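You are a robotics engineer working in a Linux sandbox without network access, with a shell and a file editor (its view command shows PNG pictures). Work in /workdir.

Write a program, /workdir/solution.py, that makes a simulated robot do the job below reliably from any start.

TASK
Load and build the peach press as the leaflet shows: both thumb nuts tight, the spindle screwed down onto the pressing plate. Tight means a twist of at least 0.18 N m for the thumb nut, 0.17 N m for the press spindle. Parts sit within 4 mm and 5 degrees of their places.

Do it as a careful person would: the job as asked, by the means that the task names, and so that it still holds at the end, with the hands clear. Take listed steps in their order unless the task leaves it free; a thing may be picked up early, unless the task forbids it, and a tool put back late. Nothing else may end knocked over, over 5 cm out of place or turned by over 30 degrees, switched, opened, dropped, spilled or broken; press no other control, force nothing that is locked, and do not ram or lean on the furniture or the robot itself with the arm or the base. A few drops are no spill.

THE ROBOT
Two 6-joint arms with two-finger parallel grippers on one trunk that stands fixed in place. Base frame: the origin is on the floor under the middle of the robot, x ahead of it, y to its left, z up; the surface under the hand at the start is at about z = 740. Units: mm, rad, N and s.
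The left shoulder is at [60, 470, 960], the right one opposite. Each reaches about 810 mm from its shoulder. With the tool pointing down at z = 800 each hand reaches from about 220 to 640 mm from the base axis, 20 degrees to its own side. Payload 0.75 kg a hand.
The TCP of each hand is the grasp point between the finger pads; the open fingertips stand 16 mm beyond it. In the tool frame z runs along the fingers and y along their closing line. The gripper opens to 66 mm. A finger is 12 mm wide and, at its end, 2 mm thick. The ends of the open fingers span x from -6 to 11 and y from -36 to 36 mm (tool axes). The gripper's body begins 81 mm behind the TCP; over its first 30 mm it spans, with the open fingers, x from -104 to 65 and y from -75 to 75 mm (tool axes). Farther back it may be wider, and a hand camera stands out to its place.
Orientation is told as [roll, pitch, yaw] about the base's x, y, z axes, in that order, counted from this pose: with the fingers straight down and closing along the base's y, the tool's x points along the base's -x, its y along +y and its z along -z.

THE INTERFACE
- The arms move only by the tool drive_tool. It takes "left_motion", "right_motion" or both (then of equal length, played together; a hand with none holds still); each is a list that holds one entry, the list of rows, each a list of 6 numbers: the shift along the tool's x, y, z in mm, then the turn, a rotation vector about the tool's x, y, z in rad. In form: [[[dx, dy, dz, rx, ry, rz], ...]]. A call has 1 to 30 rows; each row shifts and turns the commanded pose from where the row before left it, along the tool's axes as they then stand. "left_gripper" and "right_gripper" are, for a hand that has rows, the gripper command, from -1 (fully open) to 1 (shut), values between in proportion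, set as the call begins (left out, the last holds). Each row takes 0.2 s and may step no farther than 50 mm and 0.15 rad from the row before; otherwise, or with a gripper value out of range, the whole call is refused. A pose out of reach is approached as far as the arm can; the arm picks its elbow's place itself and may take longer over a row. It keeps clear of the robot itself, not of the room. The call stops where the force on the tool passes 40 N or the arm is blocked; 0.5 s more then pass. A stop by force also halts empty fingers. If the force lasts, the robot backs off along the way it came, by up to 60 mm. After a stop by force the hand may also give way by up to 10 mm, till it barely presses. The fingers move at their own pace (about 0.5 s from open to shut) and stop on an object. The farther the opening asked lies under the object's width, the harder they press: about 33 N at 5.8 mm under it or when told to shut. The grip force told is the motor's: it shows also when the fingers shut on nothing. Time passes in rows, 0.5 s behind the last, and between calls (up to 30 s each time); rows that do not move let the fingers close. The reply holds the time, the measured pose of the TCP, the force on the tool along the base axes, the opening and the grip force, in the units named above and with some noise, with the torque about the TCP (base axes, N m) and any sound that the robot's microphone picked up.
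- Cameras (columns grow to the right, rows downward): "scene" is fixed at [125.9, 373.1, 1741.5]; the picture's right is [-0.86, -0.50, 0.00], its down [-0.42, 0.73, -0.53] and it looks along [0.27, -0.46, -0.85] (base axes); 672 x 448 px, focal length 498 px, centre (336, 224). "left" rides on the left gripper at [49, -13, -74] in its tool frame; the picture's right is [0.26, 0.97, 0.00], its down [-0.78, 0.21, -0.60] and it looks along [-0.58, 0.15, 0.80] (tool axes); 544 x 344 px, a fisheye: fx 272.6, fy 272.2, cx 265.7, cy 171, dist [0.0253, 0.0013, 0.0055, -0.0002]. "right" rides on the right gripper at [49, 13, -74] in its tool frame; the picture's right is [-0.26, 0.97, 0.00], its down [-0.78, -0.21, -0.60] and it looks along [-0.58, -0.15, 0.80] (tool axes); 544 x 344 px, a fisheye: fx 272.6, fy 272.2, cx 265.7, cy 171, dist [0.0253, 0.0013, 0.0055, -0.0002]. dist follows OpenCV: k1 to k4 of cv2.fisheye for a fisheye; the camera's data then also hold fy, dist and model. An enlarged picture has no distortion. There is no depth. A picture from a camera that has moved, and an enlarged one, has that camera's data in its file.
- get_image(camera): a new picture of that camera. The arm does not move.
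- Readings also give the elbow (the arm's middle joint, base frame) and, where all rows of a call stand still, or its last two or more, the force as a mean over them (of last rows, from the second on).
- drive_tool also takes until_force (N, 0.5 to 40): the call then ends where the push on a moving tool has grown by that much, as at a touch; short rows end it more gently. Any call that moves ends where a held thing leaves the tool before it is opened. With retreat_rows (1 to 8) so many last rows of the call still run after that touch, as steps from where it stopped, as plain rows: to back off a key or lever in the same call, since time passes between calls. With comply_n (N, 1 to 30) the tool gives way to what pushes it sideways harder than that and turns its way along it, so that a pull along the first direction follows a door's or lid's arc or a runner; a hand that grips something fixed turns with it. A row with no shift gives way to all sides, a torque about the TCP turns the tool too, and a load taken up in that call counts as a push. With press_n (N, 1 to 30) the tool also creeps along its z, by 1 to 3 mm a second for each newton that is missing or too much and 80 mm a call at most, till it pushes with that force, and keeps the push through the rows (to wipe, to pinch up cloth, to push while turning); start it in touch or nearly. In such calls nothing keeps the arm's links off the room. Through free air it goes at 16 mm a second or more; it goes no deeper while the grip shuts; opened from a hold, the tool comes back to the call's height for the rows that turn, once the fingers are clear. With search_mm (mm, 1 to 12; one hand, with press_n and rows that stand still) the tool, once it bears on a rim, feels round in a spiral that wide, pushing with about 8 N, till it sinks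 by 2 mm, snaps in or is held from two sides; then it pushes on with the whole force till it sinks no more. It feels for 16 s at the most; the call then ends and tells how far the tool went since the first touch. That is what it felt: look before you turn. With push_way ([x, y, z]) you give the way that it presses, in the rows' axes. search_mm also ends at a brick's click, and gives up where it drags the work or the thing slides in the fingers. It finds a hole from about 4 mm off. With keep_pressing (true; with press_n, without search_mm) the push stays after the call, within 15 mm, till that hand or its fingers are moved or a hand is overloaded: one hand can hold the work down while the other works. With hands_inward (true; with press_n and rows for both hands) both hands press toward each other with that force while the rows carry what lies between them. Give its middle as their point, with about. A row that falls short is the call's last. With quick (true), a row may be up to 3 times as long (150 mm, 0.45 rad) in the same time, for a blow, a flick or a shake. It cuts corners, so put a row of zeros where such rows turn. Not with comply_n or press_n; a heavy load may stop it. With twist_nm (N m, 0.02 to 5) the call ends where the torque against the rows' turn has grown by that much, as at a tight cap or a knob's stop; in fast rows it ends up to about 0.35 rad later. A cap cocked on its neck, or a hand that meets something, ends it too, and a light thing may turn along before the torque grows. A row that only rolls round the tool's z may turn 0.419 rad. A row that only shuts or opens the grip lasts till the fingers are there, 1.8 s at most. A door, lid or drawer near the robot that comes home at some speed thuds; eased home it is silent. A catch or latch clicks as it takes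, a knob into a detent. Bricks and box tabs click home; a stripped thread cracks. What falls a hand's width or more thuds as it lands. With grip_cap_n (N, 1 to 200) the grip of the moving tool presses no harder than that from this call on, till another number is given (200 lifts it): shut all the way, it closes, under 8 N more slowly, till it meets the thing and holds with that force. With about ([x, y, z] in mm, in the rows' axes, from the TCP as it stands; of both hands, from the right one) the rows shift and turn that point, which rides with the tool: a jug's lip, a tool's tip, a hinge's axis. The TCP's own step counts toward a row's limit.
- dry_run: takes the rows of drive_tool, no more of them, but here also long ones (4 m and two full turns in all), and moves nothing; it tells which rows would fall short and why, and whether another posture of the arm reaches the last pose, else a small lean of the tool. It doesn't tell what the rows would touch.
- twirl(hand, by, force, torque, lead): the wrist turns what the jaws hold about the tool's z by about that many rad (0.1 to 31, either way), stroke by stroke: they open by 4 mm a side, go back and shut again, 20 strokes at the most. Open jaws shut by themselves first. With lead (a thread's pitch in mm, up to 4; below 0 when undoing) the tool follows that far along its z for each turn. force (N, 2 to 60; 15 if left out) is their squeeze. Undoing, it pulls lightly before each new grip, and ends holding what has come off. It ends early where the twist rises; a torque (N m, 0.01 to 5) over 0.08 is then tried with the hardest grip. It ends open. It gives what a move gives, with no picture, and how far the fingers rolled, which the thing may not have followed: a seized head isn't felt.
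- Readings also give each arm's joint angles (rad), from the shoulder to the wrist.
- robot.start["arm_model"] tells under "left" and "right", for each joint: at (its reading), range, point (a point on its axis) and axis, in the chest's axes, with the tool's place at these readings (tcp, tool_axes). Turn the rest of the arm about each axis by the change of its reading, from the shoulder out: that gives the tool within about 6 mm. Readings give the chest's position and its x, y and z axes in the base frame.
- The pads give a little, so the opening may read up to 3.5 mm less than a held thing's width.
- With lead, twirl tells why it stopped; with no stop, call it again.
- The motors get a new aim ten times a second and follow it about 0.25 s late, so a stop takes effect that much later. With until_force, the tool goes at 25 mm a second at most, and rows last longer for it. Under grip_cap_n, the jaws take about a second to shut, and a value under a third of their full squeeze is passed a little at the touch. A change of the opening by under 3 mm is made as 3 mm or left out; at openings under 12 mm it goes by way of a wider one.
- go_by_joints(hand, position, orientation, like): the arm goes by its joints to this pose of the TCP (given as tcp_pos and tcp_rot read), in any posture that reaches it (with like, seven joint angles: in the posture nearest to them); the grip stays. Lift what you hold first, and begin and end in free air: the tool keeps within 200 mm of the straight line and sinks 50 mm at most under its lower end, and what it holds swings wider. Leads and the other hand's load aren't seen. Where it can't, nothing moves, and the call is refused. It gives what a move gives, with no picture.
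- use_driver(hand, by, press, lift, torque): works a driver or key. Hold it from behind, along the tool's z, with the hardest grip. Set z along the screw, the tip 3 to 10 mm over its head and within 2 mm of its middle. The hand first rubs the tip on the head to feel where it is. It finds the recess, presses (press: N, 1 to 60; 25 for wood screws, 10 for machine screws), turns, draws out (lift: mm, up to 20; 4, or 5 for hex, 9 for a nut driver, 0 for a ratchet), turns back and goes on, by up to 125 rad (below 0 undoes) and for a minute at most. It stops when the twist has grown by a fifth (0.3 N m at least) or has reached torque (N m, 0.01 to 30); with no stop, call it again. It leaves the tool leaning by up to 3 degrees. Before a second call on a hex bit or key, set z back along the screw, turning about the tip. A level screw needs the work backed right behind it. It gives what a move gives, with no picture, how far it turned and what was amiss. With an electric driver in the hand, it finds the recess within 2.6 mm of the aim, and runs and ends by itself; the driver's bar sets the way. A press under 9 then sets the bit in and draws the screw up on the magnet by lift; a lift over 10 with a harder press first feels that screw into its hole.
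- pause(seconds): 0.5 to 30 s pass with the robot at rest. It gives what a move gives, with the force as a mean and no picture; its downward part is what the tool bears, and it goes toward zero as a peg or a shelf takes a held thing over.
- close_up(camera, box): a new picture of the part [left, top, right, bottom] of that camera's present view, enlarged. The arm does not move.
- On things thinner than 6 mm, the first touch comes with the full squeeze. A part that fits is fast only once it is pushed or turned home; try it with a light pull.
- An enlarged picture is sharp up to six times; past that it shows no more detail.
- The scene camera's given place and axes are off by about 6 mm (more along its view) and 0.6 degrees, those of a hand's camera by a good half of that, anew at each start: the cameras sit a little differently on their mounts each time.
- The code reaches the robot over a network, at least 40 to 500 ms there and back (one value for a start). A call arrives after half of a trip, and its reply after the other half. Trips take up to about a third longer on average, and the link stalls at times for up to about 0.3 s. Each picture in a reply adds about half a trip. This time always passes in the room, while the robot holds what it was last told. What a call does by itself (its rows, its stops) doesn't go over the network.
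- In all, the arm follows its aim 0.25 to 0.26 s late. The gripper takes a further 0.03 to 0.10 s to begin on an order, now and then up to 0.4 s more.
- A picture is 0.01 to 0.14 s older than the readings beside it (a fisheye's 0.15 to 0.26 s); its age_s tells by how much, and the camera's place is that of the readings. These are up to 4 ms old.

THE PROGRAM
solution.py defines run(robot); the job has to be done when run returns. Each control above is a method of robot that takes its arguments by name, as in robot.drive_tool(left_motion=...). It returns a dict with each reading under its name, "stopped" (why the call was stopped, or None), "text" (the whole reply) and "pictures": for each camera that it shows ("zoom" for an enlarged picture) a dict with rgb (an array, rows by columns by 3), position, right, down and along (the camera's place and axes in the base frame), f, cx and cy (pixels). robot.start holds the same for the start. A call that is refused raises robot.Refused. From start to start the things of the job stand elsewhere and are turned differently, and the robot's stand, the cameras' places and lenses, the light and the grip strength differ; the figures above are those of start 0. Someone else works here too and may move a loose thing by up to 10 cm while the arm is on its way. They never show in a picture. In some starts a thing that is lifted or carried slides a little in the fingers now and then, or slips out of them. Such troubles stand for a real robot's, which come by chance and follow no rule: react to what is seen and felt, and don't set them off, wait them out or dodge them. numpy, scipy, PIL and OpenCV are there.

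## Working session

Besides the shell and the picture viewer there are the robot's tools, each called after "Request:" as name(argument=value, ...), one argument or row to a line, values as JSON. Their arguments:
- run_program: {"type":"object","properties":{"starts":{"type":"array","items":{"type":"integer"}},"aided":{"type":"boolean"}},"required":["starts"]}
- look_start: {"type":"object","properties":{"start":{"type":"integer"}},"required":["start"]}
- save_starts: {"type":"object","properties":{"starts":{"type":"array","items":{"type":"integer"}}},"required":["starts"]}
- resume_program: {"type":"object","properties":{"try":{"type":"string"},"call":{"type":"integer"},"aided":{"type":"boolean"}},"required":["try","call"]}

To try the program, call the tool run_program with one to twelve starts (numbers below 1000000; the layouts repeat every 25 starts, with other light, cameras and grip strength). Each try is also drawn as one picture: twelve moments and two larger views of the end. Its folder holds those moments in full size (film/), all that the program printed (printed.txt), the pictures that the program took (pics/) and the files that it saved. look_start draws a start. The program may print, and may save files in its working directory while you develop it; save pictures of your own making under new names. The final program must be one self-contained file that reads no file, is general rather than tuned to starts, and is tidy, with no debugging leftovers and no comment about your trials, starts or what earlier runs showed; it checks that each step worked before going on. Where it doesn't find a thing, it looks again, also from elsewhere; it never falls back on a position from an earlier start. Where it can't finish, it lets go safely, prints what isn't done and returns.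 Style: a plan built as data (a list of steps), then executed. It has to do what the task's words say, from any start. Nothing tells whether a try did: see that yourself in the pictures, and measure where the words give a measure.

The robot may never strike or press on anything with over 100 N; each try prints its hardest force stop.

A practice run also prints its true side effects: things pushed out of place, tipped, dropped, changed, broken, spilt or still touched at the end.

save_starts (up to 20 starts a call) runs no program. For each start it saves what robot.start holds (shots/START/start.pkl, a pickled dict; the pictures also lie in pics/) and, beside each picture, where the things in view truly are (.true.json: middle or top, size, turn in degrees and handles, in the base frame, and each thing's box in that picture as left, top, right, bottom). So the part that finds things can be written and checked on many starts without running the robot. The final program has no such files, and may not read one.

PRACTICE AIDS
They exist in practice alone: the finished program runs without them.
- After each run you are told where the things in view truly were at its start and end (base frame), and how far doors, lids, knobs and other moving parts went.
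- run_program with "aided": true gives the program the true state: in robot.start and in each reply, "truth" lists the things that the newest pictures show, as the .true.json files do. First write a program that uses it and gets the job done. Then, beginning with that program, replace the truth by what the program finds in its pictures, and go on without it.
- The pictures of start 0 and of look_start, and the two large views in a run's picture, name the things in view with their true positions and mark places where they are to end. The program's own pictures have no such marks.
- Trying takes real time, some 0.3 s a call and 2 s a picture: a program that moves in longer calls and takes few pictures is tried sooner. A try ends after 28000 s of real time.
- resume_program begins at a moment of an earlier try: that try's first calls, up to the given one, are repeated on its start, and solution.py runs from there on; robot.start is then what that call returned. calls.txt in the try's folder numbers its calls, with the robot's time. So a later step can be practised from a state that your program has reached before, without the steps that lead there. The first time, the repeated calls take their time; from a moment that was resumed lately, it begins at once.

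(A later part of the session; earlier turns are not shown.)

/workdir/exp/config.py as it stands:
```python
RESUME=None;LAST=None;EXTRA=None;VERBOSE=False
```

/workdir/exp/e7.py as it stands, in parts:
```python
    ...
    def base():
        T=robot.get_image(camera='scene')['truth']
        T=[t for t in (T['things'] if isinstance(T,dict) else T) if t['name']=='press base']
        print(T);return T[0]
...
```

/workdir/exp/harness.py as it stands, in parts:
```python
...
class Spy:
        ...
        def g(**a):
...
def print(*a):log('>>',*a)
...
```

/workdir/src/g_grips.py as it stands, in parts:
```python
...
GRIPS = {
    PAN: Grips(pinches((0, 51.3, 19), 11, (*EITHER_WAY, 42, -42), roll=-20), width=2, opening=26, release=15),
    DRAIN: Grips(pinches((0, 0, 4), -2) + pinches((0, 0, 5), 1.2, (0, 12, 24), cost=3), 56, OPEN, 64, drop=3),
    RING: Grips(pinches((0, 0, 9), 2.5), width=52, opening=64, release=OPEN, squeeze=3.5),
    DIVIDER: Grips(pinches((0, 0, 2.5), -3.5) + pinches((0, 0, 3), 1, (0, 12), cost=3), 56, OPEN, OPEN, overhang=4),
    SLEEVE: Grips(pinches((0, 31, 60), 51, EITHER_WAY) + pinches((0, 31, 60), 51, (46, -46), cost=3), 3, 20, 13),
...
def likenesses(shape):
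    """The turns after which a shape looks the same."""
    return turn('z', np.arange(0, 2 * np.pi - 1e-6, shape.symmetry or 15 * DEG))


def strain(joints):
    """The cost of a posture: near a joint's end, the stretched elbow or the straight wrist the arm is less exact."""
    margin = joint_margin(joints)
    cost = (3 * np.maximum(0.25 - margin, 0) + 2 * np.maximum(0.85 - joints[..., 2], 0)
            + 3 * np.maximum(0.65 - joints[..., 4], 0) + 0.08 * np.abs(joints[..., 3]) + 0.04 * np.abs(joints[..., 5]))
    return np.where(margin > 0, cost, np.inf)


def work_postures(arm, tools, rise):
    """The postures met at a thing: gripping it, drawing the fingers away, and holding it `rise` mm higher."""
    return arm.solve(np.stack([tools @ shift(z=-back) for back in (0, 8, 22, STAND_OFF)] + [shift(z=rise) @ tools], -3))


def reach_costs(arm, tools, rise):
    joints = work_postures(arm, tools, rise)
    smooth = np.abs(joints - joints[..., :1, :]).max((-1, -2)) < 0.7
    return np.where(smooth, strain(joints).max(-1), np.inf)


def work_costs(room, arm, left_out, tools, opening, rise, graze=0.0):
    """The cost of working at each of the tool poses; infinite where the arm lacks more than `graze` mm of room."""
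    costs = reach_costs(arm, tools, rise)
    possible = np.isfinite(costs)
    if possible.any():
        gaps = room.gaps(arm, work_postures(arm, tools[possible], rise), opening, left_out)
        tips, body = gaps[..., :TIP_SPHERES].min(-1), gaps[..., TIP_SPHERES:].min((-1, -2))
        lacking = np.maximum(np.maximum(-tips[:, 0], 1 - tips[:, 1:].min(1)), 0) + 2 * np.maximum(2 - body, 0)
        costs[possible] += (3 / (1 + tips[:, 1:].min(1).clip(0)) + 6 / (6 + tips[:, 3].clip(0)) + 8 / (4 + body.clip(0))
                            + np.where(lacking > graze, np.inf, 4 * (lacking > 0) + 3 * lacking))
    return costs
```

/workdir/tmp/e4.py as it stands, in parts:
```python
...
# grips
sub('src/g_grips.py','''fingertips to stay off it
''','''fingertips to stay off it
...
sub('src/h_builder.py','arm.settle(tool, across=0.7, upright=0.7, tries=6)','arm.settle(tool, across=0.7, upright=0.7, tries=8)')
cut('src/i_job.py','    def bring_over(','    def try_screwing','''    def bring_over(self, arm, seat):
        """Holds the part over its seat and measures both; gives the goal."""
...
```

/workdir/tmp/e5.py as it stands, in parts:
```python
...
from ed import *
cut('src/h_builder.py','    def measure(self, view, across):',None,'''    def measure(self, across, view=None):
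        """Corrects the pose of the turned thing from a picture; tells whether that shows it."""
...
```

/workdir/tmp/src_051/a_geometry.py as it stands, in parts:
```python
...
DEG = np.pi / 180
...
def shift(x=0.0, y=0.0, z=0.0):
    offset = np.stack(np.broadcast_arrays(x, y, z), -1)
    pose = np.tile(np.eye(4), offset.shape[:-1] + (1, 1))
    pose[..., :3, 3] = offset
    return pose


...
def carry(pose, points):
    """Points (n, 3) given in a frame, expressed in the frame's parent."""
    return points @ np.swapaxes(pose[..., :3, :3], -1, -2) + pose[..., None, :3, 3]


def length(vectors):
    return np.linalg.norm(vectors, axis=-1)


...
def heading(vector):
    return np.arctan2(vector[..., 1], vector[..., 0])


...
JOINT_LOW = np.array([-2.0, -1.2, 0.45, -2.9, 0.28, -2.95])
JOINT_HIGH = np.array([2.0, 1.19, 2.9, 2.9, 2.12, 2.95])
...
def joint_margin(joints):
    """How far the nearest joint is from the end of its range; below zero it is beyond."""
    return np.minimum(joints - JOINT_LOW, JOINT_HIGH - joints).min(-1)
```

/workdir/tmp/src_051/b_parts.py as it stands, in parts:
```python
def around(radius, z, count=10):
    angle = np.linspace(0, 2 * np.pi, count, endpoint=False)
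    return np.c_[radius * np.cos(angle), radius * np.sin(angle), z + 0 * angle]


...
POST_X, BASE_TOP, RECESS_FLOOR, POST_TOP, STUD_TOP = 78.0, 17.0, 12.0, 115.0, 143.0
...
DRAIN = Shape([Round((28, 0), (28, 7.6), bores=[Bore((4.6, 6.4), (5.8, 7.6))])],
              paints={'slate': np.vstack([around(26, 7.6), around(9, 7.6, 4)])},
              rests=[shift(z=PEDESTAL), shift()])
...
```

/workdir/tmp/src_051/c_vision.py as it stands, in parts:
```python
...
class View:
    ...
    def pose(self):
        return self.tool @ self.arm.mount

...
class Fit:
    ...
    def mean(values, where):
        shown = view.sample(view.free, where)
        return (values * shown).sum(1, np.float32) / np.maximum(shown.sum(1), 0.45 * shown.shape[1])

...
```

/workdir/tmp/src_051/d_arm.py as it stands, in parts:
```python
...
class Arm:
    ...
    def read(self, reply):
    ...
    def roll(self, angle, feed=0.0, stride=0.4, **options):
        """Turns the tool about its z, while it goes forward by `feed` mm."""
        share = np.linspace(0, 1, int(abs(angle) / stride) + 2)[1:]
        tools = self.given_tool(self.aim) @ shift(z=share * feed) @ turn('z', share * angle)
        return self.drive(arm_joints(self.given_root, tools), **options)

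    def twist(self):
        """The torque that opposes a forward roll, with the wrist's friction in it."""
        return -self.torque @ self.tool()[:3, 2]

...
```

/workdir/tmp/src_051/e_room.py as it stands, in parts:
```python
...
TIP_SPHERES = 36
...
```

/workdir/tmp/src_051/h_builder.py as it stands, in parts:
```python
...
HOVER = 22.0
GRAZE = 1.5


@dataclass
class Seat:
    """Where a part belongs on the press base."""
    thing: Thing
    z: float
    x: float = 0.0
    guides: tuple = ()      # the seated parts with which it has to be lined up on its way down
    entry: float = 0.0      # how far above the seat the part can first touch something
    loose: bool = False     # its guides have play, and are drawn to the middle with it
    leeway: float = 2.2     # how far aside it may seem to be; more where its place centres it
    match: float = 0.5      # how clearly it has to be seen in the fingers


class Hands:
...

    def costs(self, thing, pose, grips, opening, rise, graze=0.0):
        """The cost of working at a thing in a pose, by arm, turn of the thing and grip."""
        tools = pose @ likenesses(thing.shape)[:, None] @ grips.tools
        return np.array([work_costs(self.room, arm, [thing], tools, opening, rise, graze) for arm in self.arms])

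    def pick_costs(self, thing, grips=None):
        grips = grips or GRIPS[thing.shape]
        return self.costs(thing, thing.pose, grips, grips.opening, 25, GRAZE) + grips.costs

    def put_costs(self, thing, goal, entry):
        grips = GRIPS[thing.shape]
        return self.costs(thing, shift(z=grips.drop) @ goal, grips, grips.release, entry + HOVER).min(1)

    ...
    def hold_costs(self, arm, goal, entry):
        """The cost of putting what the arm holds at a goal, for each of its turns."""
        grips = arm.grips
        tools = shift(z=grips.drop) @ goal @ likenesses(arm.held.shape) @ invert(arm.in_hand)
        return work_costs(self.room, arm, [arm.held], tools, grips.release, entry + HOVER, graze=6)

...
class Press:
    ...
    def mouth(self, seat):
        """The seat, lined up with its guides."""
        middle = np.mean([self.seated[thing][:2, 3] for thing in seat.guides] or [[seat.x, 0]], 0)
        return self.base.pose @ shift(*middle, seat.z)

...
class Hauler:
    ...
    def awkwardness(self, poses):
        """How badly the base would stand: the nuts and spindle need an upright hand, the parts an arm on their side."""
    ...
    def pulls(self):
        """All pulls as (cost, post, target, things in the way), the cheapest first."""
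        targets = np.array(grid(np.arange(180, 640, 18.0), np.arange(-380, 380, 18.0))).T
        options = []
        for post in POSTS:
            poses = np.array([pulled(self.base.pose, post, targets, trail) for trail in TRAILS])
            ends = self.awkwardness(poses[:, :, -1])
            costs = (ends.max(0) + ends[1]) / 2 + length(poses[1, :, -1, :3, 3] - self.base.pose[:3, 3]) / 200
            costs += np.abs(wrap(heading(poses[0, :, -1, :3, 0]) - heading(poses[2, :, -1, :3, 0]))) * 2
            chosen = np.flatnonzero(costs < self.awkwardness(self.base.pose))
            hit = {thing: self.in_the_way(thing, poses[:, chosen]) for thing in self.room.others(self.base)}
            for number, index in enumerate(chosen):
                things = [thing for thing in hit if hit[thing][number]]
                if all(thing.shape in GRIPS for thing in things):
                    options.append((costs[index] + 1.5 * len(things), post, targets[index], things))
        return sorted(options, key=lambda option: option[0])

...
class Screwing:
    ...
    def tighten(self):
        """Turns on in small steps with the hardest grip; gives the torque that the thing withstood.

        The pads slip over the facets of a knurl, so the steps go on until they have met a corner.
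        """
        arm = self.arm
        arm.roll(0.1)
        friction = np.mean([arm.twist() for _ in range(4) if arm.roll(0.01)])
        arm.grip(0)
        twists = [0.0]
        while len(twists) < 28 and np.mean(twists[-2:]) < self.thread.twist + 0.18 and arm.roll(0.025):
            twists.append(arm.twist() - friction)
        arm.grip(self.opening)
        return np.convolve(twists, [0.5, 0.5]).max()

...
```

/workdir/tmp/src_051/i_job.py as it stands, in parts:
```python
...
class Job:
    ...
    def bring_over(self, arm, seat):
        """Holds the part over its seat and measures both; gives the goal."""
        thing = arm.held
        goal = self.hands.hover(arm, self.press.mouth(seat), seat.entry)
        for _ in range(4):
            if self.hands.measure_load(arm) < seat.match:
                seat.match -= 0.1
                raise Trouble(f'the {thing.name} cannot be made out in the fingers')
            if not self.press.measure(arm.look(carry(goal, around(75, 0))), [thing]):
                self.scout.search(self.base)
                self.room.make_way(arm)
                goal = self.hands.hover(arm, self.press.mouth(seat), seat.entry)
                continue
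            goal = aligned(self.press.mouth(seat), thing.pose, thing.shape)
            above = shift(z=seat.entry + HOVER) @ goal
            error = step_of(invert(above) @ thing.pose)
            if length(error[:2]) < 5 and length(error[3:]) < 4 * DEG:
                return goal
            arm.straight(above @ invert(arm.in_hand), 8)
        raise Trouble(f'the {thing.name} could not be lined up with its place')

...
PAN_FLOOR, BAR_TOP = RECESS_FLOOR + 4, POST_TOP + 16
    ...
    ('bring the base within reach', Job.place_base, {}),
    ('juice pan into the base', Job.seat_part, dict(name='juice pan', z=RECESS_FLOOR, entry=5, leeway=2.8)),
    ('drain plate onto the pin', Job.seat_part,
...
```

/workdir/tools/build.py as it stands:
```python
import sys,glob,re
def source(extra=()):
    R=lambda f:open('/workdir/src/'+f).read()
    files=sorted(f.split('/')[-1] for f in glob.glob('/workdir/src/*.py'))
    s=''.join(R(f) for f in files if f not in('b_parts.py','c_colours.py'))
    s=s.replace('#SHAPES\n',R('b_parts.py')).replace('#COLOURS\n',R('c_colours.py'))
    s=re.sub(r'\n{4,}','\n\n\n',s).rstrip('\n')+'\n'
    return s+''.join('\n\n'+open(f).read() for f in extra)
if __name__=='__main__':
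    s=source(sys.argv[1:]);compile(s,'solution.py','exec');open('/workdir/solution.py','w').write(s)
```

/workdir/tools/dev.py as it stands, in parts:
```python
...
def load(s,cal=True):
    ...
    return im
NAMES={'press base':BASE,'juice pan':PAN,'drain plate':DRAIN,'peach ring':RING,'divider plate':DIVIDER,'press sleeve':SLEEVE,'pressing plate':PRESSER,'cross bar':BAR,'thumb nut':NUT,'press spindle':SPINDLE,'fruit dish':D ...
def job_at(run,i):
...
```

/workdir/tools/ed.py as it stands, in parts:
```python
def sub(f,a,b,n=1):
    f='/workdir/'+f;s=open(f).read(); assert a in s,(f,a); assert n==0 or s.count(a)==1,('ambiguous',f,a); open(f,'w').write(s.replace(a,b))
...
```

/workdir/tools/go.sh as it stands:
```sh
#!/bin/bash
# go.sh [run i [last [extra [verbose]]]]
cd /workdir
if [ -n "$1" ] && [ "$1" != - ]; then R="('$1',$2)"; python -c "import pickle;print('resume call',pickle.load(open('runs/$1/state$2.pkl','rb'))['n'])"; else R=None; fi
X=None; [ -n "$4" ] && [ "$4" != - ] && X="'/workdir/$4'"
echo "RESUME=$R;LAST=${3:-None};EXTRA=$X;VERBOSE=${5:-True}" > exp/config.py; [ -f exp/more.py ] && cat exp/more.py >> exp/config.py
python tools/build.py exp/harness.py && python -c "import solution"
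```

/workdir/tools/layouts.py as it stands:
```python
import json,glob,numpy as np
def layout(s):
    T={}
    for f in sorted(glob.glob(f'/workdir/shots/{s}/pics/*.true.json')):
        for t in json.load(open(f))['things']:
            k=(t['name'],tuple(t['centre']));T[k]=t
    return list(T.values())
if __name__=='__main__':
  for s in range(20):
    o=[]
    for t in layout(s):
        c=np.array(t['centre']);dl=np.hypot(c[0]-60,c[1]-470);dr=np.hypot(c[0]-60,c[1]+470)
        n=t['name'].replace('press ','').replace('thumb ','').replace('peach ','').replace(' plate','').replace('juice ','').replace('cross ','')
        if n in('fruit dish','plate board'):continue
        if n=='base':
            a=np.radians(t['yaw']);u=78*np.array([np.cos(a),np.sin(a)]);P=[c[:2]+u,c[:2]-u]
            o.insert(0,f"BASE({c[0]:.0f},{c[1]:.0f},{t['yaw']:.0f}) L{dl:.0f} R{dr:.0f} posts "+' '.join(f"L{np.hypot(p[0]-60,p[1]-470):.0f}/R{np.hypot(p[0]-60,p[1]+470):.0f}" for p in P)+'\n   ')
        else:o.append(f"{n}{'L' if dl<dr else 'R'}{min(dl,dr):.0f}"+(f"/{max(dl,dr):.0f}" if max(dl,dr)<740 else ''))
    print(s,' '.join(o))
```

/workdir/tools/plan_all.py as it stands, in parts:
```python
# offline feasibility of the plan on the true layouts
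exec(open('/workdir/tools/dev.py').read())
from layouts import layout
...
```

```bash
cd /workdir && cat > tmp/t1.py <<'E'
exec(open('/workdir/tools/dev.py').read())
job=job_at('051_start8',3);H=job.hands;t=job.named['drain plate']
print(job.base.pose[:3,3],heading(job.base.pose[:3,0])/DEG,t.pose[:3,3])
seat=Seat(t,z=PAN_FLOOR,guides=[job.named['juice pan']],entry=7,loose=True)
goal=job.press.mouth(seat);g=GRIPS[DRAIN]
print(H.put_costs(t,goal,7));print(H.pick_costs(t).min(1))
arm=job.arms[0]
for way in range(2,4):
    tools=shift(z=g.drop)@goal@likenesses(DRAIN)@g.tools[way]
    print(way,'reach',reach_costs(arm,tools,29))
    gaps=job.room.gaps(arm,work_postures(arm,tools,29),64,[t])
    print('tips',gaps[...,:TIP_SPHERES].min(-1).min(1));print('body',gaps[...,TIP_SPHERES:].min((-1,-2)))
    print(np.round(joint_margin(work_postures(arm,tools,29)).min(1),3))
print(JOINT_LOW,JOINT_HIGH)
E
python tmp/t1.py; sed -n 95,147p src/a_geometry.py
```

```text
[411.3  -63.51 739.86] 128.30145516477552 [599.6 316.4 759. ]
[[ inf  inf  inf  inf  inf  inf  inf  inf  inf  inf  inf  inf  inf 3.02  inf  inf]
 [1.27 1.27  inf 1.38  inf  inf  inf  inf  inf  inf 1.24 1.24  inf 1.39 2.57 2.48]]
[[0.72 0.72 0.71 0.75 0.98 0.97 1.33 1.31 1.99 1.89 3.68 3.68 3.68 3.73 3.96 3.96]
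 [ inf  inf  inf  inf  inf  inf  inf  inf  inf  inf  inf  inf  inf  inf  inf  inf]]
2 reach [inf inf inf inf inf inf inf inf inf inf inf inf inf inf inf inf inf inf inf inf inf inf inf inf]
tips [ -1.17  -4.    -4.88  -0.94  -0.79  -8.2  -14.18  -5.98  -2.57   0.84   0.88   0.89   0.9    0.91   0.9    0.5   -5.35 -13.9  -16.25  -6.53  -0.9   -3.83  -6.52  -1.17]
body [-28.73 -27.47 -23.91 -17.95 -10.07 -10.64 -24.73 -16.37 -16.04  -0.59 -12.05 -23.72 -21.34 -23.76 -11.29  -4.28 -18.96 -22.91 -17.46 -14.74 -15.53 -21.95 -26.19 -28.29]
[-0.25 -0.25 -0.25 -0.25 -0.25 -0.25 -0.25 -0.25 -0.25 -0.25 -0.05 -0.01 -0.   -0.03 -0.25 -0.25 -0.25 -0.25 -0.25 -0.25 -0.25 -0.25 -0.25 -0.25]
3 reach [ inf  inf  inf  inf  inf  inf  inf  inf  inf  inf  inf 1.34  inf 1.43  inf  inf  inf  inf  inf  inf  inf  inf  inf  inf]
tips [ -0.93  -0.9   -4.96  -2.71  -0.55  -7.24 -14.44  -4.91  -0.56   1.06   1.08   1.09   1.11   1.12   1.1    1.01  -5.48 -13.6  -15.55  -5.24  -0.65  -5.45  -5.17  -0.93]
body [-14.64 -12.11 -10.48 -13.6  -17.13  -8.98 -23.49 -16.18 -19.08  -4.14   4.86 -11.92 -25.   -11.08   5.33  -5.97 -18.38 -23.77 -17.72 -12.99 -12.65 -10.95 -13.68 -15.3 ]
[-0.25 -0.25 -0.25 -0.25 -0.25 -0.25 -0.25 -0.25 -0.25 -0.23 -0.01  0.03 -0.11  0.01 -0.06 -0.25 -0.25 -0.25 -0.25 -0.25 -0.25 -0.25 -0.25 -0.25]
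[-2.   -1.2   0.45 -2.9   0.28 -2.95] [2.   1.19 2.9  2.9  2.12 2.95]
def grid(*axes):
    """Every combination of the values, one flat array for each axis."""
    return [values.ravel() for values in np.meshgrid(*axes, indexing='ij')]


def between(start, end, count):
    """Poses on the straight way from start (left out) to end."""
    steps = np.linspace(0, 1, count + 1)[1:, None] * step_of(invert(start) @ end)
    return start @ pose_of(steps)


DOWN = turn('y', np.pi)


def pointing(azimuth, tilt, spin=0.0):
    """Fingers tilted out of the vertical toward an azimuth, then rolled about themselves."""
    return turn('z', azimuth) @ turn('y', -tilt) @ DOWN @ turn('z', spin)


# ---------------------------------------------------------------- kinematics

SHOULDERS = {'left': np.array([60.0, 470.0, 960.0]), 'right': np.array([60.0, -470.0, 960.0])}
ELBOW_OFFSET, UPPER_ARM, FOREARM, HAND = 60.0, 300.0, 300.0, 199.75
# The ranges in use keep off the joints' stops, the stretched elbow and the straight wrist.
JOINT_LOW = np.array([-2.0, -1.2, 0.45, -2.9, 0.28, -2.95])
JOINT_HIGH = np.array([2.0, 1.19, 2.9, 2.9, 2.12, 2.95])


def arm_frames(root, joints):
    """The poses of upper arm, forearm and tool, for an arm whose shoulder has the pose `root`."""
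    q = np.moveaxis(joints, -1, 0)
    upper = root @ turn('z', q[0]) @ turn('y', q[1]) @ shift(z=UPPER_ARM)
    fore = upper @ shift(ELBOW_OFFSET) @ turn('y', q[2]) @ shift(z=FOREARM)
    return upper, fore, fore @ turn('z', q[3]) @ turn('y', q[4]) @ turn('z', q[5]) @ shift(z=HAND)


def arm_joints(root, tool):
    """The joint angles for a tool pose, elbow up; the arm is stretched toward what is too far."""
    tool = invert(root) @ tool
    wrist = tool[..., :3, 3] - HAND * tool[..., :3, 2]
    upper, crank = np.hypot(ELBOW_OFFSET, UPPER_ARM), np.arctan2(ELBOW_OFFSET, UPPER_ARM)
    bend = np.arccos(np.clip((length(wrist) ** 2 - upper ** 2 - FOREARM ** 2) / (2 * upper * FOREARM), -1, 1))
    slope = (np.arctan2(length(wrist[..., :2]), wrist[..., 2])
             - np.arctan2(FOREARM * np.sin(bend), upper + FOREARM * np.cos(bend)))
    rest = np.swapaxes(turn('z', heading(wrist)) @ turn('y', slope + bend), -1, -2) @ tool
    return np.stack([heading(wrist), slope - crank, bend + crank, heading(rest[..., :3, 2]), lean(rest),
                     np.arctan2(rest[..., 2, 1], -rest[..., 2, 0])], -1)


def joint_margin(joints):
    """How far the nearest joint is from the end of its range; below zero it is beyond."""
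    return np.minimum(joints - JOINT_LOW, JOINT_HIGH - joints).min(-1)
```

```bash
cd /workdir && python - <<'E'
import pickle
S=pickle.load(open('shots/0/start.pkl','rb'))
m=S['arm_model']['left']
for k,v in m.items(): print(k,v if not isinstance(v,list) else [ (j['range'] if isinstance(j,dict) else j) for j in v])
E
grep -h "measure BASE" runs/05[01]*/log.txt runs/049*/log.txt | awk '{print $6,$7,$8}' | sort | awk '{print $1}' | uniq -c | tr '\n' ' '
```

```text
at [0.98821, 0.71576, 0.0, 0.6545, -0.00052, 1.78722, 0.98471]
range [[-3.05433, 3.05433], [-1.81514, 1.22173], [0.0, 0.0], [0.03491, 3.10669], [-3.05433, 3.05433], [-1.8326, 2.19911], [-3.05433, 3.05433]]
point [[60.0, 470.0, -48.0], [60.0, 470.0, 0.0], [60.0, 470.0, 0.0], [193.0, 268.1, 187.3], [300.8, 104.4, 227.2], [354.8, 22.6, 247.1], [353.9, 24.0, 142.4]]
axis [[0.0, 0.0, -1.0], [0.8351, 0.5502, 0.0], [0.0, 0.0, 0.0], [0.8351, 0.5502, 0.0], [-0.5391, 0.8183, -0.1992], [0.835, 0.5502, 0.0006], [0.0082, -0.0135, 0.9999]]
slides [False, False, False, False, False, False, False]
tcp [353.2, 25.3, 47.4]
tool_axes [[-1.0, 0.0025, 0.0074], [0.0026, 0.9999, 0.0134], [-0.0074, 0.0135, -0.9999]]
      1 e0.32       1 e0.36       1 e0.37       1 e0.38       1 e0.50       2 e0.52       1 e0.54       1 e0.58       2 e0.61       1 e0.62       1 e0.64       1 e0.65       2 e0.68       1 e0.70       2 e0.71       4 e0.72       2 e0.73       2 e0.74       3 e0.75       2 e0.76       1 e0.77       4 e0.78       1 e0.79       2 e0.80       1 e0.83       2 e0.87       1 e0.88       1 e0.90 
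```

```bash
cd /workdir && d=runs/051_start1; ls $d | grep -v "^ov\|^state" ; grep "found\|==\|grip \|pull\|recheck RING" $d/log.txt | cut -c1-420 | head -50; python - <<'E'
import json
T=json.load(open('/workdir/shots/1/pics/000_scene.true.json')) if False else None
import glob
print(glob.glob('/workdir/shots/1/**/*true.json',recursive=True))
E
```

```text
calls.txt
film
film.png
fits.pkl
log.txt
pics
printed.txt
solution.py
survey.pkl
trace.txt
[0 0s 0] == 0 look over the table
[83 133s 291] found press base [543, -42, 812]; leaflet [794, -101, 872]; cross bar [404, -239, 748]; first peach ring [299, -340, 750]; second peach ring [321, -266, 750]; press spindle [563, -498, 756]; juice pan [357, 92, 754]; drain plate [538, 217, 764]; divider plate [549, 300, 763]; pressing plate [530, 131, 778]; plate board [539, 217, 750]; fruit dish [310, -302, 742]; first thumb nut [659, -117, 748]; secon
[83 133s 291] == 1 bring the base within reach
[97 179s 340]   grip right 29.3 32.6 tilt 0 q [0.61, 0.57, 1.83, -0.04, 0.72, 1.35]
[135 232s 386]   grip left 3.4 32.8 tilt 20 q [-0.68, 0.6, 1.79, -0.5, 0.68, 0.01]
[158 265s 416]     pull True [ 542.  -131.7  799.4] [ 541.9 -131.1  802. ] F [-14.5  -4.6   3.8] 44.1
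[161 268s 418]   grip right 15.6 33.1 tilt 52 q [0.38, 1.1, 0.91, 0.91, 1.26, -1.91]
[163 276s 427]     pull True [ 252.1 -131.8  794.1] [ 242.3 -129.6  794. ] F [ 15.5   3.8 -10.4] 7.6
[194 318s 457]   grip left 2.3 32.5 tilt 19 q [-0.55, 0.57, 1.84, -0.47, 0.76, 0.29]
[216 348s 480]     pull True [383.5 -74.4 798.2] [383.3 -80.1 802. ] F [-5.  11.   3.8] 44.1
[220 352s 482]   grip left 15.6 32.9 tilt 51 q [-1.24, 1.03, 1.03, 1.12, 0.86, -1.71]
[221 357s 486]     pull True [397.3  98.7 789.3] [414.5 116.3 794.1] F [ -2.3 -17.2 -14. ] 15.6
[222 359s 488]     pull True [409.5  99.6 788.2] [426.1 112.4 794.1] F [-21.5   7.3   8.5] 15.6
[223 361s 489]     pull True [410.  106.4 788.6] [422.7 121.8 794.1] F [ -0.7 -18.3  -9. ] 15.6
[238 388s 506]     pull True [346.4 -38.8 794.8] [350.4 -38.  802. ] F [ 6.   4.7 -3.2] 43.7
[241 390s 508]   grip right 15.6 33.7 tilt 52 q [0.73, 1.04, 1.04, 0.79, 1.49, -2.17]
[242 394s 511]     pull True [ 306.  -163.9  792.9] [ 304.5 -174.5  794. ] F [10.9 18.  -6.5] 15.6
[256 418s 527]     pull True [ 296.5 -172.5  801.6] [ 297.2 -172.3  802. ] F [-4.1 -3.6  4.9] 43.7
[260 422s 529]   grip right 15.6 32.6 tilt 52 q [0.64, 0.44, 2.43, 2.12, 0.72, -2.86]
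[261 423s 530]     pull True [ 300.7 -162.8  794.3] [ 314.3 -170.4  794.3] F [-18.5   0.9   6.5] 15.6
[262 424s 531]     pull True [ 303.5 -164.7  794. ] [ 317.8 -172.4  794.3] F [-19.6   1.9   6.1] 15.6
[276 447s 546]     pull True [ 298.8 -175.8  800. ] [ 301.4 -175.2  802. ] F [-3.5 -3.8  4.5] 43.3
[281 452s 549]   grip right 15.6 33.1 tilt 52 q [0.64, 0.44, 2.44, 2.17, 0.71, -2.88]
[296 476s 565]     pull True [ 298.9 -176.1  801.9] [ 301.4 -175.4  802. ] F [-4.3 -4.3  3.9] 43.7
[300 480s 567]   grip right 15.6 33.0 tilt 52 q [0.63, 0.45, 2.42, 2.11, 0.73, -2.86]
[308 492s 578] == 2 juice pan into the base
[325 515s 591]   grip left 2.7 33.3 tilt 20 q [-0.43, 0.68, 1.63, -0.21, 1.12, 1.04]
[360 555s 631] == 3 drain plate onto the pin
[381 579s 644]   grip left 54.3 33.4 tilt 13 q [-0.41, 0.91, 1.1, -0.21, 1.16, -1.36]
[411 610s 673] == 4 first peach ring
[418 623s 680]   recheck RING e0.89 p0.71 s1.00 moved [-3.2 -7.6  2.5] [0.1 0.1 0. ] truth [-4.1 -0.2  0.5]
[434 641s 692]   grip right 50.2 2.1 tilt 12 q [0.54, 0.36, 2.28, -0.13, 0.67, -0.2]
[452 662s 715] == 5 divider plate
[473 689s 730]   grip left 54.0 33.0 tilt 24 q [-0.51, 0.88, 1.21, 0.48, 1.19, -2.0]
[500 720s 758] == 6 second peach ring
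[506 732s 765]   recheck RING e0.92 p0.92 s1.00 moved [-10.5  -6.2   2.1] [ 0.  0. -0.] truth [-3.5 -0.3  0.1]
[512 739s 770]   recheck RING e0.90 p0.85 s1.00 moved [0.  0.4 2.3] [0.1 0.1 0. ] truth [-3.6 -0.3  0.3]
[520 751s 776]   grip right 49.8 4.4 tilt 12 q [0.58, 0.44, 2.11, 0.19, 0.72, 0.64]
[545 777s 804] == 7 sleeve over the stack
[564 800s 817]   grip left 3.0 33.2 tilt 16 q [0.0, 0.39, 1.97, 0.04, 1.04, 0.01]
[609 850s 874] == 8 pressing plate into the sleeve
[634 880s 889]   grip left 20.5 33.1 tilt 24 q [-0.57, 0.75, 1.38, -0.29, 0.65, 0.71]
[662 910s 924] == 9 cross bar onto the studs
[686 940s 940]   grip right 29.6 33.3 tilt 1 q [0.44, 0.54, 1.9, -0.05, 0.66, -0.62]
[719 975s 1009] == 10 first thumb nut, tight
[740 1002s 1023]   grip right 28.1 32.8 tilt 35 q [0.6, 1.15, 0.78, -0.35, 0.62, -2.64]
[786 1066s 1091]   grip right 27.7 15.0 tilt 1 q [1.01, 0.73, 1.0, -0.05, 1.39, -2.79]
[803 1087s 1120]   grip right 27.7 15.7 tilt 1 q [1.01, 0.73, 1.0, -0.05, 1.38, -2.8]
[820 1109s 1151]   grip right 27.7 15.9 tilt 0 q [1.01, 0.72, 1.01, -0.04, 1.38, -2.8]
[833 1130s 1184]   grip right 27.7 16.2 tilt 1 q [1.01, 0.73, 1.0, -0.05, 1.38, -2.8]
['/workdir/shots/1/pics/000_scene.true.json', '/workdir/shots/1/pics/000_right.true.json', '/workdir/shots/1/pics/000_left.true.json']
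```

```bash
cd /workdir && for d in runs/051_*; do echo $d; grep "tighten" $d/log.txt | cut -c1-230 | sed 's/^\[[0-9 s]*\]//'; done
```

```text
runs/051_start1
   tighten 0.38 17 left -0.6 0/0 1/1 2/2 4/3 4/5 5/8 -9/11 -7/14 2/15 15/17 31/19 36/21 36/24 44/26
   tighten 0.38 9 left 1.6 -0/0 2/0 0/2 2/2 38/3 40/5
   tighten 0.36 16 left 0.8 8/0 -1/2 -2/2 4/3 30/4 28/6 30/9 31/11 42/13 32/16 38/18 35/21 42/23
runs/051_start11
   tighten 0.37 26 left 0.1 2/0 7/1 3/2 4/3 23/4 20/7 -3/11 1/13 -4/16 6/18 3/20 9/22 10/25 7/27 14/30 17/32 20/34 27/36 34/39 38/41 39/43 39/45 43/48
   tighten 0.37 11 left 0.5 2/0 -2/1 2/2 0/3 32/3 34/5 38/8 37/10
   tighten 0.45 18 left 0.2 6/0 1/0 5/2 3/2 29/3 29/6 32/8 29/10 32/13 32/16 34/18 35/21 31/23 35/26 63/26
runs/051_start12
   tighten 0.37 28 left -0.0 3/0 2/1 6/1 5/3 26/4 30/6 29/9 25/12 12/15 2/18 8/20 5/23 4/25 5/28 9/30 9/32 10/34 19/37 22/39 23/41 31/44 35/46 33/48 39/51 43/53
   tighten 0.38 17 left -0.1 5/0 3/1 2/3 5/3 7/5 7/7 0/11 12/12 15/15 28/16 33/18 35/21 41/23 42/25
   tighten 0.4 19 left -0.8 2/0 -0/2 6/2 4/3 23/5 29/6 30/9 34/11 31/14 34/16 35/19 36/20 35/23 35/26 35/29 52/30
runs/051_start15
   tighten 0.38 22 left -0.7 -0/0 5/1 6/2 5/3 2/6 18/7 7/11 3/13 1/16 1/18 -3/21 -10/24 -5/26 17/27 24/29 36/30 37/33 42/35 42/38
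   tighten 0.38 31 left 0.6 4/0 6/0 -1/2 3/3 28/4 30/6 35/9 32/10 32/13 36/15 24/19 32/21 16/24 19/27 20/30 13/32 12/35 12/38 6/40 4/43 -0/46 -7/48 3/51 9/52 19/54 31/56 38/57 44/60
   tighten 0.55 10 left -0.1 -2/0 3/1 2/3 1/3 27/4 38/5 74/6
runs/051_start17
   tighten 0.39 9 left -0.6 -2/0 -1/1 -1/2 1/3 35/3 42/6
   tighten 0.39 11 left -0.7 2/0 1/1 5/2 0/3 33/3 34/6 40/8 43/10
   tighten 0.46 9 left -0.6 2/0 2/0 2/2 6/3 28/3 69/4
runs/051_start18
   tighten 0.36 22 left -0.3 2/0 1/2 -3/3 7/3 5/6 6/8 -1/11 -6/14 -8/16 -10/19 -11/21 8/23 15/25 22/27 31/29 26/31 34/33 36/36 40/38
   tighten 0.32 34 left -0.3 3/0 4/1 6/2 1/3 26/3 33/6 36/8 35/11 35/13 30/16 32/18 35/21 30/24 30/26 28/28 28/31 23/34 22/36 21/39 19/41 19/44 10/47 10/49 7/52 6/54 5/57 -0/60 -3/63 2/65 -10/69 -9/71
   tighten 0.36 11 left -0.6 6/0 -0/0 9/1 1/3 32/4 36/5 37/8 42/10
runs/051_start19
   tighten 0.36 11 left -0.9 2/0 2/1 5/2 5/3 32/3 36/6 40/8 40/10
   tighten 0.37 15 left 0.1 2/0 -1/1 3/2 2/3 14/5 15/6 22/9 29/11 34/13 37/15 37/18 39/20
   tighten 0.46 20 left -0.9 4/0 3/1 4/1 5/3 21/4 25/7 22/9 28/12 35/14 30/16 27/19 34/21 30/24 31/27 31/29 34/31 65/32
runs/051_start8
   tighten 0.36 14 left 0.6 -0/0 3/0 0/1 7/2 1/5 12/7 18/9 24/11 35/13 38/15 40/17
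   tighten 0.32 34 left 2.1 1/0 5/2 7/3 -0/3 2/6 1/8 2/11 7/13 6/15 11/19 18/20 13/22 14/25 16/27 23/29 16/32 24/34 28/36 28/39 31/41 33/44 35/46 33/48 39/51 11/55 -12/59 -11/62 -11/64 -7/66 0/69 -4/71
   tighten 0.39 19 left 1.4 3/0 2/1 -2/1 -0/3 26/4 27/7 31/8 31/11 29/13 32/16 33/18 36/21 33/23 34/26 37/28 43/30
```

```bash
cd /workdir && cat > tmp/e1.py <<'E'
import sys;sys.path.insert(0,'tools')
from ed import sub
# joint room to spare when planning to put a thing down
sub('src/g_grips.py','''def strain(joints):
    """The cost of a posture: near a joint's end, the stretched elbow or the straight wrist the arm is less exact."""''','''def strain(joints, spare=0.0):
    """The cost of a posture: near a joint's end, the stretched elbow or the straight wrist the arm is less exact."""''')
sub('src/g_grips.py','return np.where(margin > 0, cost, np.inf)','return np.where(margin > spare, cost, np.inf)')
sub('src/g_grips.py','def reach_costs(arm, tools, rise):','def reach_costs(arm, tools, rise, spare=0.0):')
sub('src/g_grips.py','strain(joints).max(-1), np.inf)','strain(joints, spare).max(-1), np.inf)')
sub('src/g_grips.py','''def work_costs(room, arm, left_out, tools, opening, rise, graze=0.0):
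    """The cost of working at each of the tool poses; infinite where the arm lacks more than `graze` mm of room."""
    costs = reach_costs(arm, tools, rise)''','''def work_costs(room, arm, left_out, tools, opening, rise, graze=0.0, spare=0.0):
    """The cost of working at each of the tool poses.

    It is infinite where the arm lacks more than `graze` mm of room, or a joint has less than `spare` rad left.
    """
    costs = reach_costs(arm, tools, rise, spare)''')
f='src/h_builder.py'
sub(f,'''    def costs(self, thing, pose, grips, opening, rise, graze=0.0):''','''    def costs(self, thing, pose, grips, opening, rise, **limits):''')
sub(f,'tools, opening, rise, graze) for arm in self.arms])','tools, opening, rise, **limits) for arm in self.arms])')
sub(f,'grips.opening, 25, GRAZE) + grips.costs','grips.opening, 25, graze=GRAZE) + grips.costs')
sub(f,'grips.release, entry + HOVER).min(1)','grips.release, entry + HOVER, spare=SPARE).min(1)')
sub(f,'GRAZE = 1.5\n','GRAZE = 1.5\nSPARE = 0.09    # of each joint\'s range, for a thing that lies in the fingers otherwise than planned\n')
sub(f,'entry + HOVER, graze=6)','entry + HOVER, graze=6, spare=-0.02)')
sub(f,'''    match: float = 0.5 ''','''    surround: float = 75.0  # how far around it the press has to be looked at, to be seen past the held part
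    match: float = 0.5 ''')
sub('src/i_job.py','carry(goal, around(75, 0))','carry(goal, around(seat.surround, 0))')
sub('src/i_job.py',"z=RECESS_FLOOR, entry=5, leeway=2.8)","z=RECESS_FLOOR, entry=5, leeway=2.8, surround=115)")
# no pulls too short to be made
sub(f,'''            costs = (ends.max(0) + ends[1]) / 2 + length(poses[1, :, -1, :3, 3] - self.base.pose[:3, 3]) / 200
''','''            far = length(targets - carry(self.base.pose, np.array([[post, 0, 0]]))[0, :2])
            costs = (ends.max(0) + ends[1]) / 2 + length(poses[1, :, -1, :3, 3] - self.base.pose[:3, 3]) / 200
''')
sub(f,'np.flatnonzero(costs < self.awkwardness(self.base.pose))','np.flatnonzero((costs < self.awkwardness(self.base.pose)) & (far > 12))')
sub(f,'''        The pads slip over the facets of a knurl, so the steps go on until they have met a corner.
''','''        The pads slip over the facets of a knurl, so the steps go on until they have met a corner.
        Under load they are smaller, as the thread may come to a hard stop.
''')
sub(f,'''        twists = [0.0]
        while len(twists) < 28 and np.mean(twists[-2:]) < self.thread.twist + 0.18 and arm.roll(0.025):
            twists.append(arm.twist() - friction)
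''','''        twists, end = [0.0], arm.aim[5] + 0.7
        while (arm.aim[5] < end and np.mean(twists[-2:]) < self.thread.twist + 0.16
               and arm.roll(0.025 if twists[-1] < 0.2 else 0.013)):
            twists.append(arm.twist() - friction)
''')
E
python tmp/e1.py && python tools/build.py && cat tools/plan_all.py | head -50; grep -n "def tighten" -A20 src/h_builder.py; cat exp/tumble.py
```

```text
# offline feasibility of the plan on the true layouts
exec(open('/workdir/tools/dev.py').read())
from layouts import layout
import builtins,lib
def make(s):
    st=pickle.load(open(f'/workdir/shots/{s}/start.pkl','rb'));job=Job(types.SimpleNamespace(start=st));T=layout(s);used=[]
    for th in list(job.room.things):
        c=[t for t in T if NAMES.get(t['name']) is th.shape and t not in used]
        if not c: job.room.things.remove(th);continue
        t=c[0];used.append(t);m=np.array(t['centre']);R=turn('z',t['yaw']*DEG)
        if th.shape is LEAFLET: job.room.things.remove(th);continue
        if th.shape is SPINDLE:R=R@turn('y',t['tilt']*DEG)
        th.pose=shift(*m)@R@shift(*-th.shape.middle)
        if th.shape in(BASE,DISH,BOARD,REST):th.pose[2,3]=TABLE
    xs=[carry(t.pose,t.shape.creases[:,0])[:,0].min() for t in job.room.things];job.room.front=max(165,min(xs)-45);job.room.right=-660;job.room.floor=TABLE
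    return job
if __name__=='__main__':
  for s in map(int,sys.argv[1:]):
    t0=time.time();job=make(s);h=Hauler(job.hands,job.base);out=[f'{s}: base {job.base.pose[:2,3].round()} awk {h.awkwardness(job.base.pose):.1f}']
    for _ in range(4):
        p=h.next_pull()
        if p is None:break
        post,target,things,arm,wrist=p
        job.base.pose=pulled(job.base.pose,post,target[None],TRAILS[1])[0,-1]
        for t in things:job.room.things.remove(t)
        out.append(f'pull {arm.side[0]} ->{job.base.pose[:2,3].round()} {[t.name for t in things]} awk {h.awkwardness(job.base.pose):.1f}')
    for title,action,d in PLAN[2:-1]:
        th=job.named[d['name']];seat=Seat(th,d['z'],d.get('x',0),[job.named[o] for o in d.get('guides',())],d.get('entry',0));g=GRIPS[th.shape]
        goal=job.press.mouth(seat);here=th in job.room.things
        if not here:job.room.things.append(th)
        pose0=th.pose;put=job.hands.put_costs(th,goal,seat.entry);tag=th.name.split()[0][:3]+th.name.split()[-1][:3]
        if not np.isfinite(put).any():out.append(f'{tag}:NOPUT')
        elif here:
            pk=job.hands.pick_costs(th).min(1)
            if not np.isfinite(pk).any():
                w=min(job.hands.rakes(th),key=lambda w:w[0],default=[np.inf]*4);out.append(f'{tag}:NOPICK rake {w[0]:.1f}')
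                if np.isfinite(w[0]):th.pose=w[3]@th.pose;out.append(f'then {job.hands.pick_costs(th).min():.1f}')
            elif not np.isfinite(pk+put).any():out.append(f'{tag}:aside({job.hands.best_spot(th,pk,put,())[0]:.1f})')
            elif (pk+put).min()>9:out.append(f'{tag}:{(pk+put).min():.0f}')
        th.pose=goal
        if d.get('thread'):
            try:
                sc=Screwing(job.hands,job.press,th,d['thread'])
                if sc.last-sc.first<5:out.append(f'{tag}:stroke{sc.last-sc.first:.1f}')
            except Trouble:out.append(f'{tag}:NOSCREW')
            th.pose=shift(z=d['thread'].home-d['z'])@goal
        job.press.add(th)
    print(' | '.join(out),f'({time.time()-t0:.0f}s)',flush=True)
579:    def tighten(self):
580-        """Turns on in small steps with the hardest grip; gives the torque that the thing withstood.
581-
582-        The pads slip over the facets of a knurl, so the steps go on until they have met a corner.
583-        Under load they are smaller, as the thread may come to a hard stop.
584-        """
585-        arm = self.arm
586-        arm.roll(0.1)
587-        friction = np.mean([arm.twist() for _ in range(4) if arm.roll(0.01)])
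588-        arm.grip(0)
589-        twists, end = [0.0], arm.aim[5] + 0.7
590-        while (arm.aim[5] < end and np.mean(twists[-2:]) < self.thread.twist + 0.16
591-               and arm.roll(0.025 if twists[-1] < 0.2 else 0.013)):
592-            twists.append(arm.twist() - friction)
593-        arm.grip(self.opening)
594-        return np.convolve(twists, [0.5, 0.5]).max()
595-
596-    def wind_back(self):
597-        """Rolls the open hand back for the next stroke, centred on the thing and with the fingertips over the bar."""
598-        arm = self.arm
599-        if not arm.aim_known:
import random
H=job.hands;room=job.room;rs=np.random.default_rng(int(abs(job.base.pose[0,3])*10))
def truth_of(thing):
    t=SPY.get_image(camera='scene').get('truth');t=(t['things'] if isinstance(t,dict) else t) or []
    nm=thing.name.replace('first ','').replace('second ','')
    return [(x['centre'],x.get('tilt')) for x in t if x['name']==nm]
def tumble(thing,phi):
    g=GRIPS[thing.shape];tl=np.array([np.pi-lean(t) for t in g.tools])
    later=np.tile(np.where(tl<0.8,8*(0.8-tl),30),(2,1))
    for _ in range(3):
        arm=H.pick(thing,later)
        if arm:break
    H.measure_load(arm)
    sp=H.free_spots(thing,());best=None
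    gaps=np.array([min(o.distance(p[:3,3][None]+[0,0,10]).min() for o in room.others(thing)) for p in sp]);sp=sp[(gaps>55)&(sp[:,0,3]>room.front+110)&(sp[:,0,3]<560)][:60:3] 
    pts=thing.shape.creases[:,0]
    for h in range(2,160,8):
      for p in sp:
        for ax in ('x','y'):
          for sg in(1,-1):
            if thing.shape is BAR and ax=='y':continue
            R=turn(ax,sg*phi*DEG)@likenesses(thing.shape)@shift(*-thing.shape.middle)
            z=-carry(R[0],pts)[:,2].min()
            P=shift(*p[:2,3],TABLE+h+z)@turn('z',np.arange(0,360,45)*DEG)[:,None]@R
            T=(P@invert(arm.in_hand)).reshape(-1,4,4)
            if thing.shape is not BAR and ax=='x':continue
            ok=(T[:,2,2]<0.1)&(np.abs(T[:,2,1])<(1.1 if thing.shape is BAR else .2));T=T[ok]
            if len(T):
                c=work_costs(room,arm,[thing],T,g.release,10)
                if np.isfinite(c.min()) and (best is None or c.min()<best[0]):best=c.min(),T[c.argmin()]
      if best:break
    log('TUMBLE',thing.name,phi,'h',h)
    room.travel(arm,arm.solve(best[1]));arm.drop(fallen=True);arm.grip(OPEN);arm.straight(arm.tool()@shift(z=-40),8)
    log('  truth',truth_of(thing))
for name,phi in TUMBLES:
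    thing=job.named[name]
    try:
        tumble(thing,phi)
        job.scout.search(thing);log('  FOUND',thing.middle,'lean',round(lean(thing.pose)/DEG))
        for k in range(4):
            if lean(thing.pose)<0.2 or thing.shape is SPINDLE and lean(thing.pose)<2:break
            log('  aside',job.careful(thing,H.set_aside,thing),thing.middle,round(lean(thing.pose)/DEG))
        log('  RESULT',truth_of(thing));job.mishaps=0
    except Exception as e:
        log('  ERROR',traceback.format_exc()[-500:])
        for a in job.arms:
            a.held=None;a.grip(OPEN)
```

```bash
cd /workdir && (python tools/plan_all.py 0 1 2 3 4 5 6 7 8 9 > tmp/pa1.txt 2>&1 & python tools/plan_all.py 10 11 12 13 14 15 16 17 18 19 > tmp/pa2.txt 2>&1; wait); cat tmp/pa1.txt tmp/pa2.txt | sed "s/ *\[ */[/g; s/\. */ /g" | cut -c1-260
```

```text
0: base[418 -176 ] awk 10 3 | pull r ->[398 -99 ][] awk 2 9 | drapla:aside(9 8) (8s)
1: base[546 -41 ] awk 810 8 | pull r ->[333 -82 ]['cross bar', 'juice pan'] awk 3 6 (9s)
2: base[379 -16 ] awk 7 5 | pull r ->[321 -38 ][] awk 0 0 (6s)
3: base[375 -105 ] awk 1 0 | drapla:aside(8 0) | divpla:aside(7 9) (13s)
4: base[467 -108 ] awk 221 5 | pull l ->[330 -97 ][] awk 0 1 (7s)
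5: base[355 -33 ] awk 125 9 | pull r ->[306 -107 ][] awk 0 1 (6s)
6: base[511 11 ] awk 680 4 | pull r ->[370 78 ]['juice pan'] awk 5 1 | pull l ->[355 -63 ][] awk 1 1 (7s)
7: base[437 -96 ] awk 163 0 | pull r ->[409 -98 ][] awk 4 1 | drapla:aside(8 3) | prespi:10 (6s)
8: base[542 21 ] awk 836 8 | pull l ->[386 -102 ]['cross bar', 'press spindle', 'first thumb nut'] awk 1 0 | drapla:aside(8 5) | divpla:aside(8 3) | presle:aside(3 3) (10s)
9: base[314 -12 ] awk 67 3 | pull r ->[301 -41 ][] awk 0 1 (5s)
10: base[329 -138 ] awk 1 0 | crobar:NOPICK rake 3 4 | then 3 1 (6s)
11: base[572 -145 ] awk 549 2 | pull r ->[393 -127 ]['cross bar', 'first thumb nut'] awk 20 5 | pull r ->[409 -178 ][] awk 8 3 | drapla:aside(7 7) | divpla:aside(7 3) (17s)
12: base[308 -139 ] awk 0 7 (4s)
13: base[402 21 ] awk 269 5 | pull l ->[337 -46 ][] awk 1 2 (7s)
14: base[551 -25 ] awk 840 8 | pull r ->[335 -104 ][] awk 0 8 (7s)
15: base[432 -6 ] awk 383 5 | pull r ->[308 -9 ][] awk 1 0 (8s)
16: base[489 -26 ] awk 462 3 | pull l ->[328 111 ]['juice pan', 'first thumb nut'] awk 1 0 (6s)
17: base[543 -23 ] awk 837 2 | pull r ->[338 -105 ]['juice pan', 'first thumb nut', 'second thumb nut'] awk 0 8 (7s)
18: base[635 -190 ] awk 676 0 | pull r ->[451 -261 ]['juice pan'] awk 5 9 | drapla:aside(7 3) | divpla:aside(7 0) | presle:aside(3 1) (13s)
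19: base[406 2 ] awk 319 6 | pull l ->[370 115 ]['juice pan'] awk 8 0 | crobar:NOPICK rake 11 3 | then 3 6 | prespi:13 (4s)
```

```bash
cd /workdir && echo "TUMBLES=[('first thumb nut',100),('press sleeve',80),('first peach ring',85),('pressing plate',100),('cross bar',80),('second thumb nut',60)]" > exp/more.py && tools/go.sh - - 1 exp/tumble.py False
```

```text
(no output)
```

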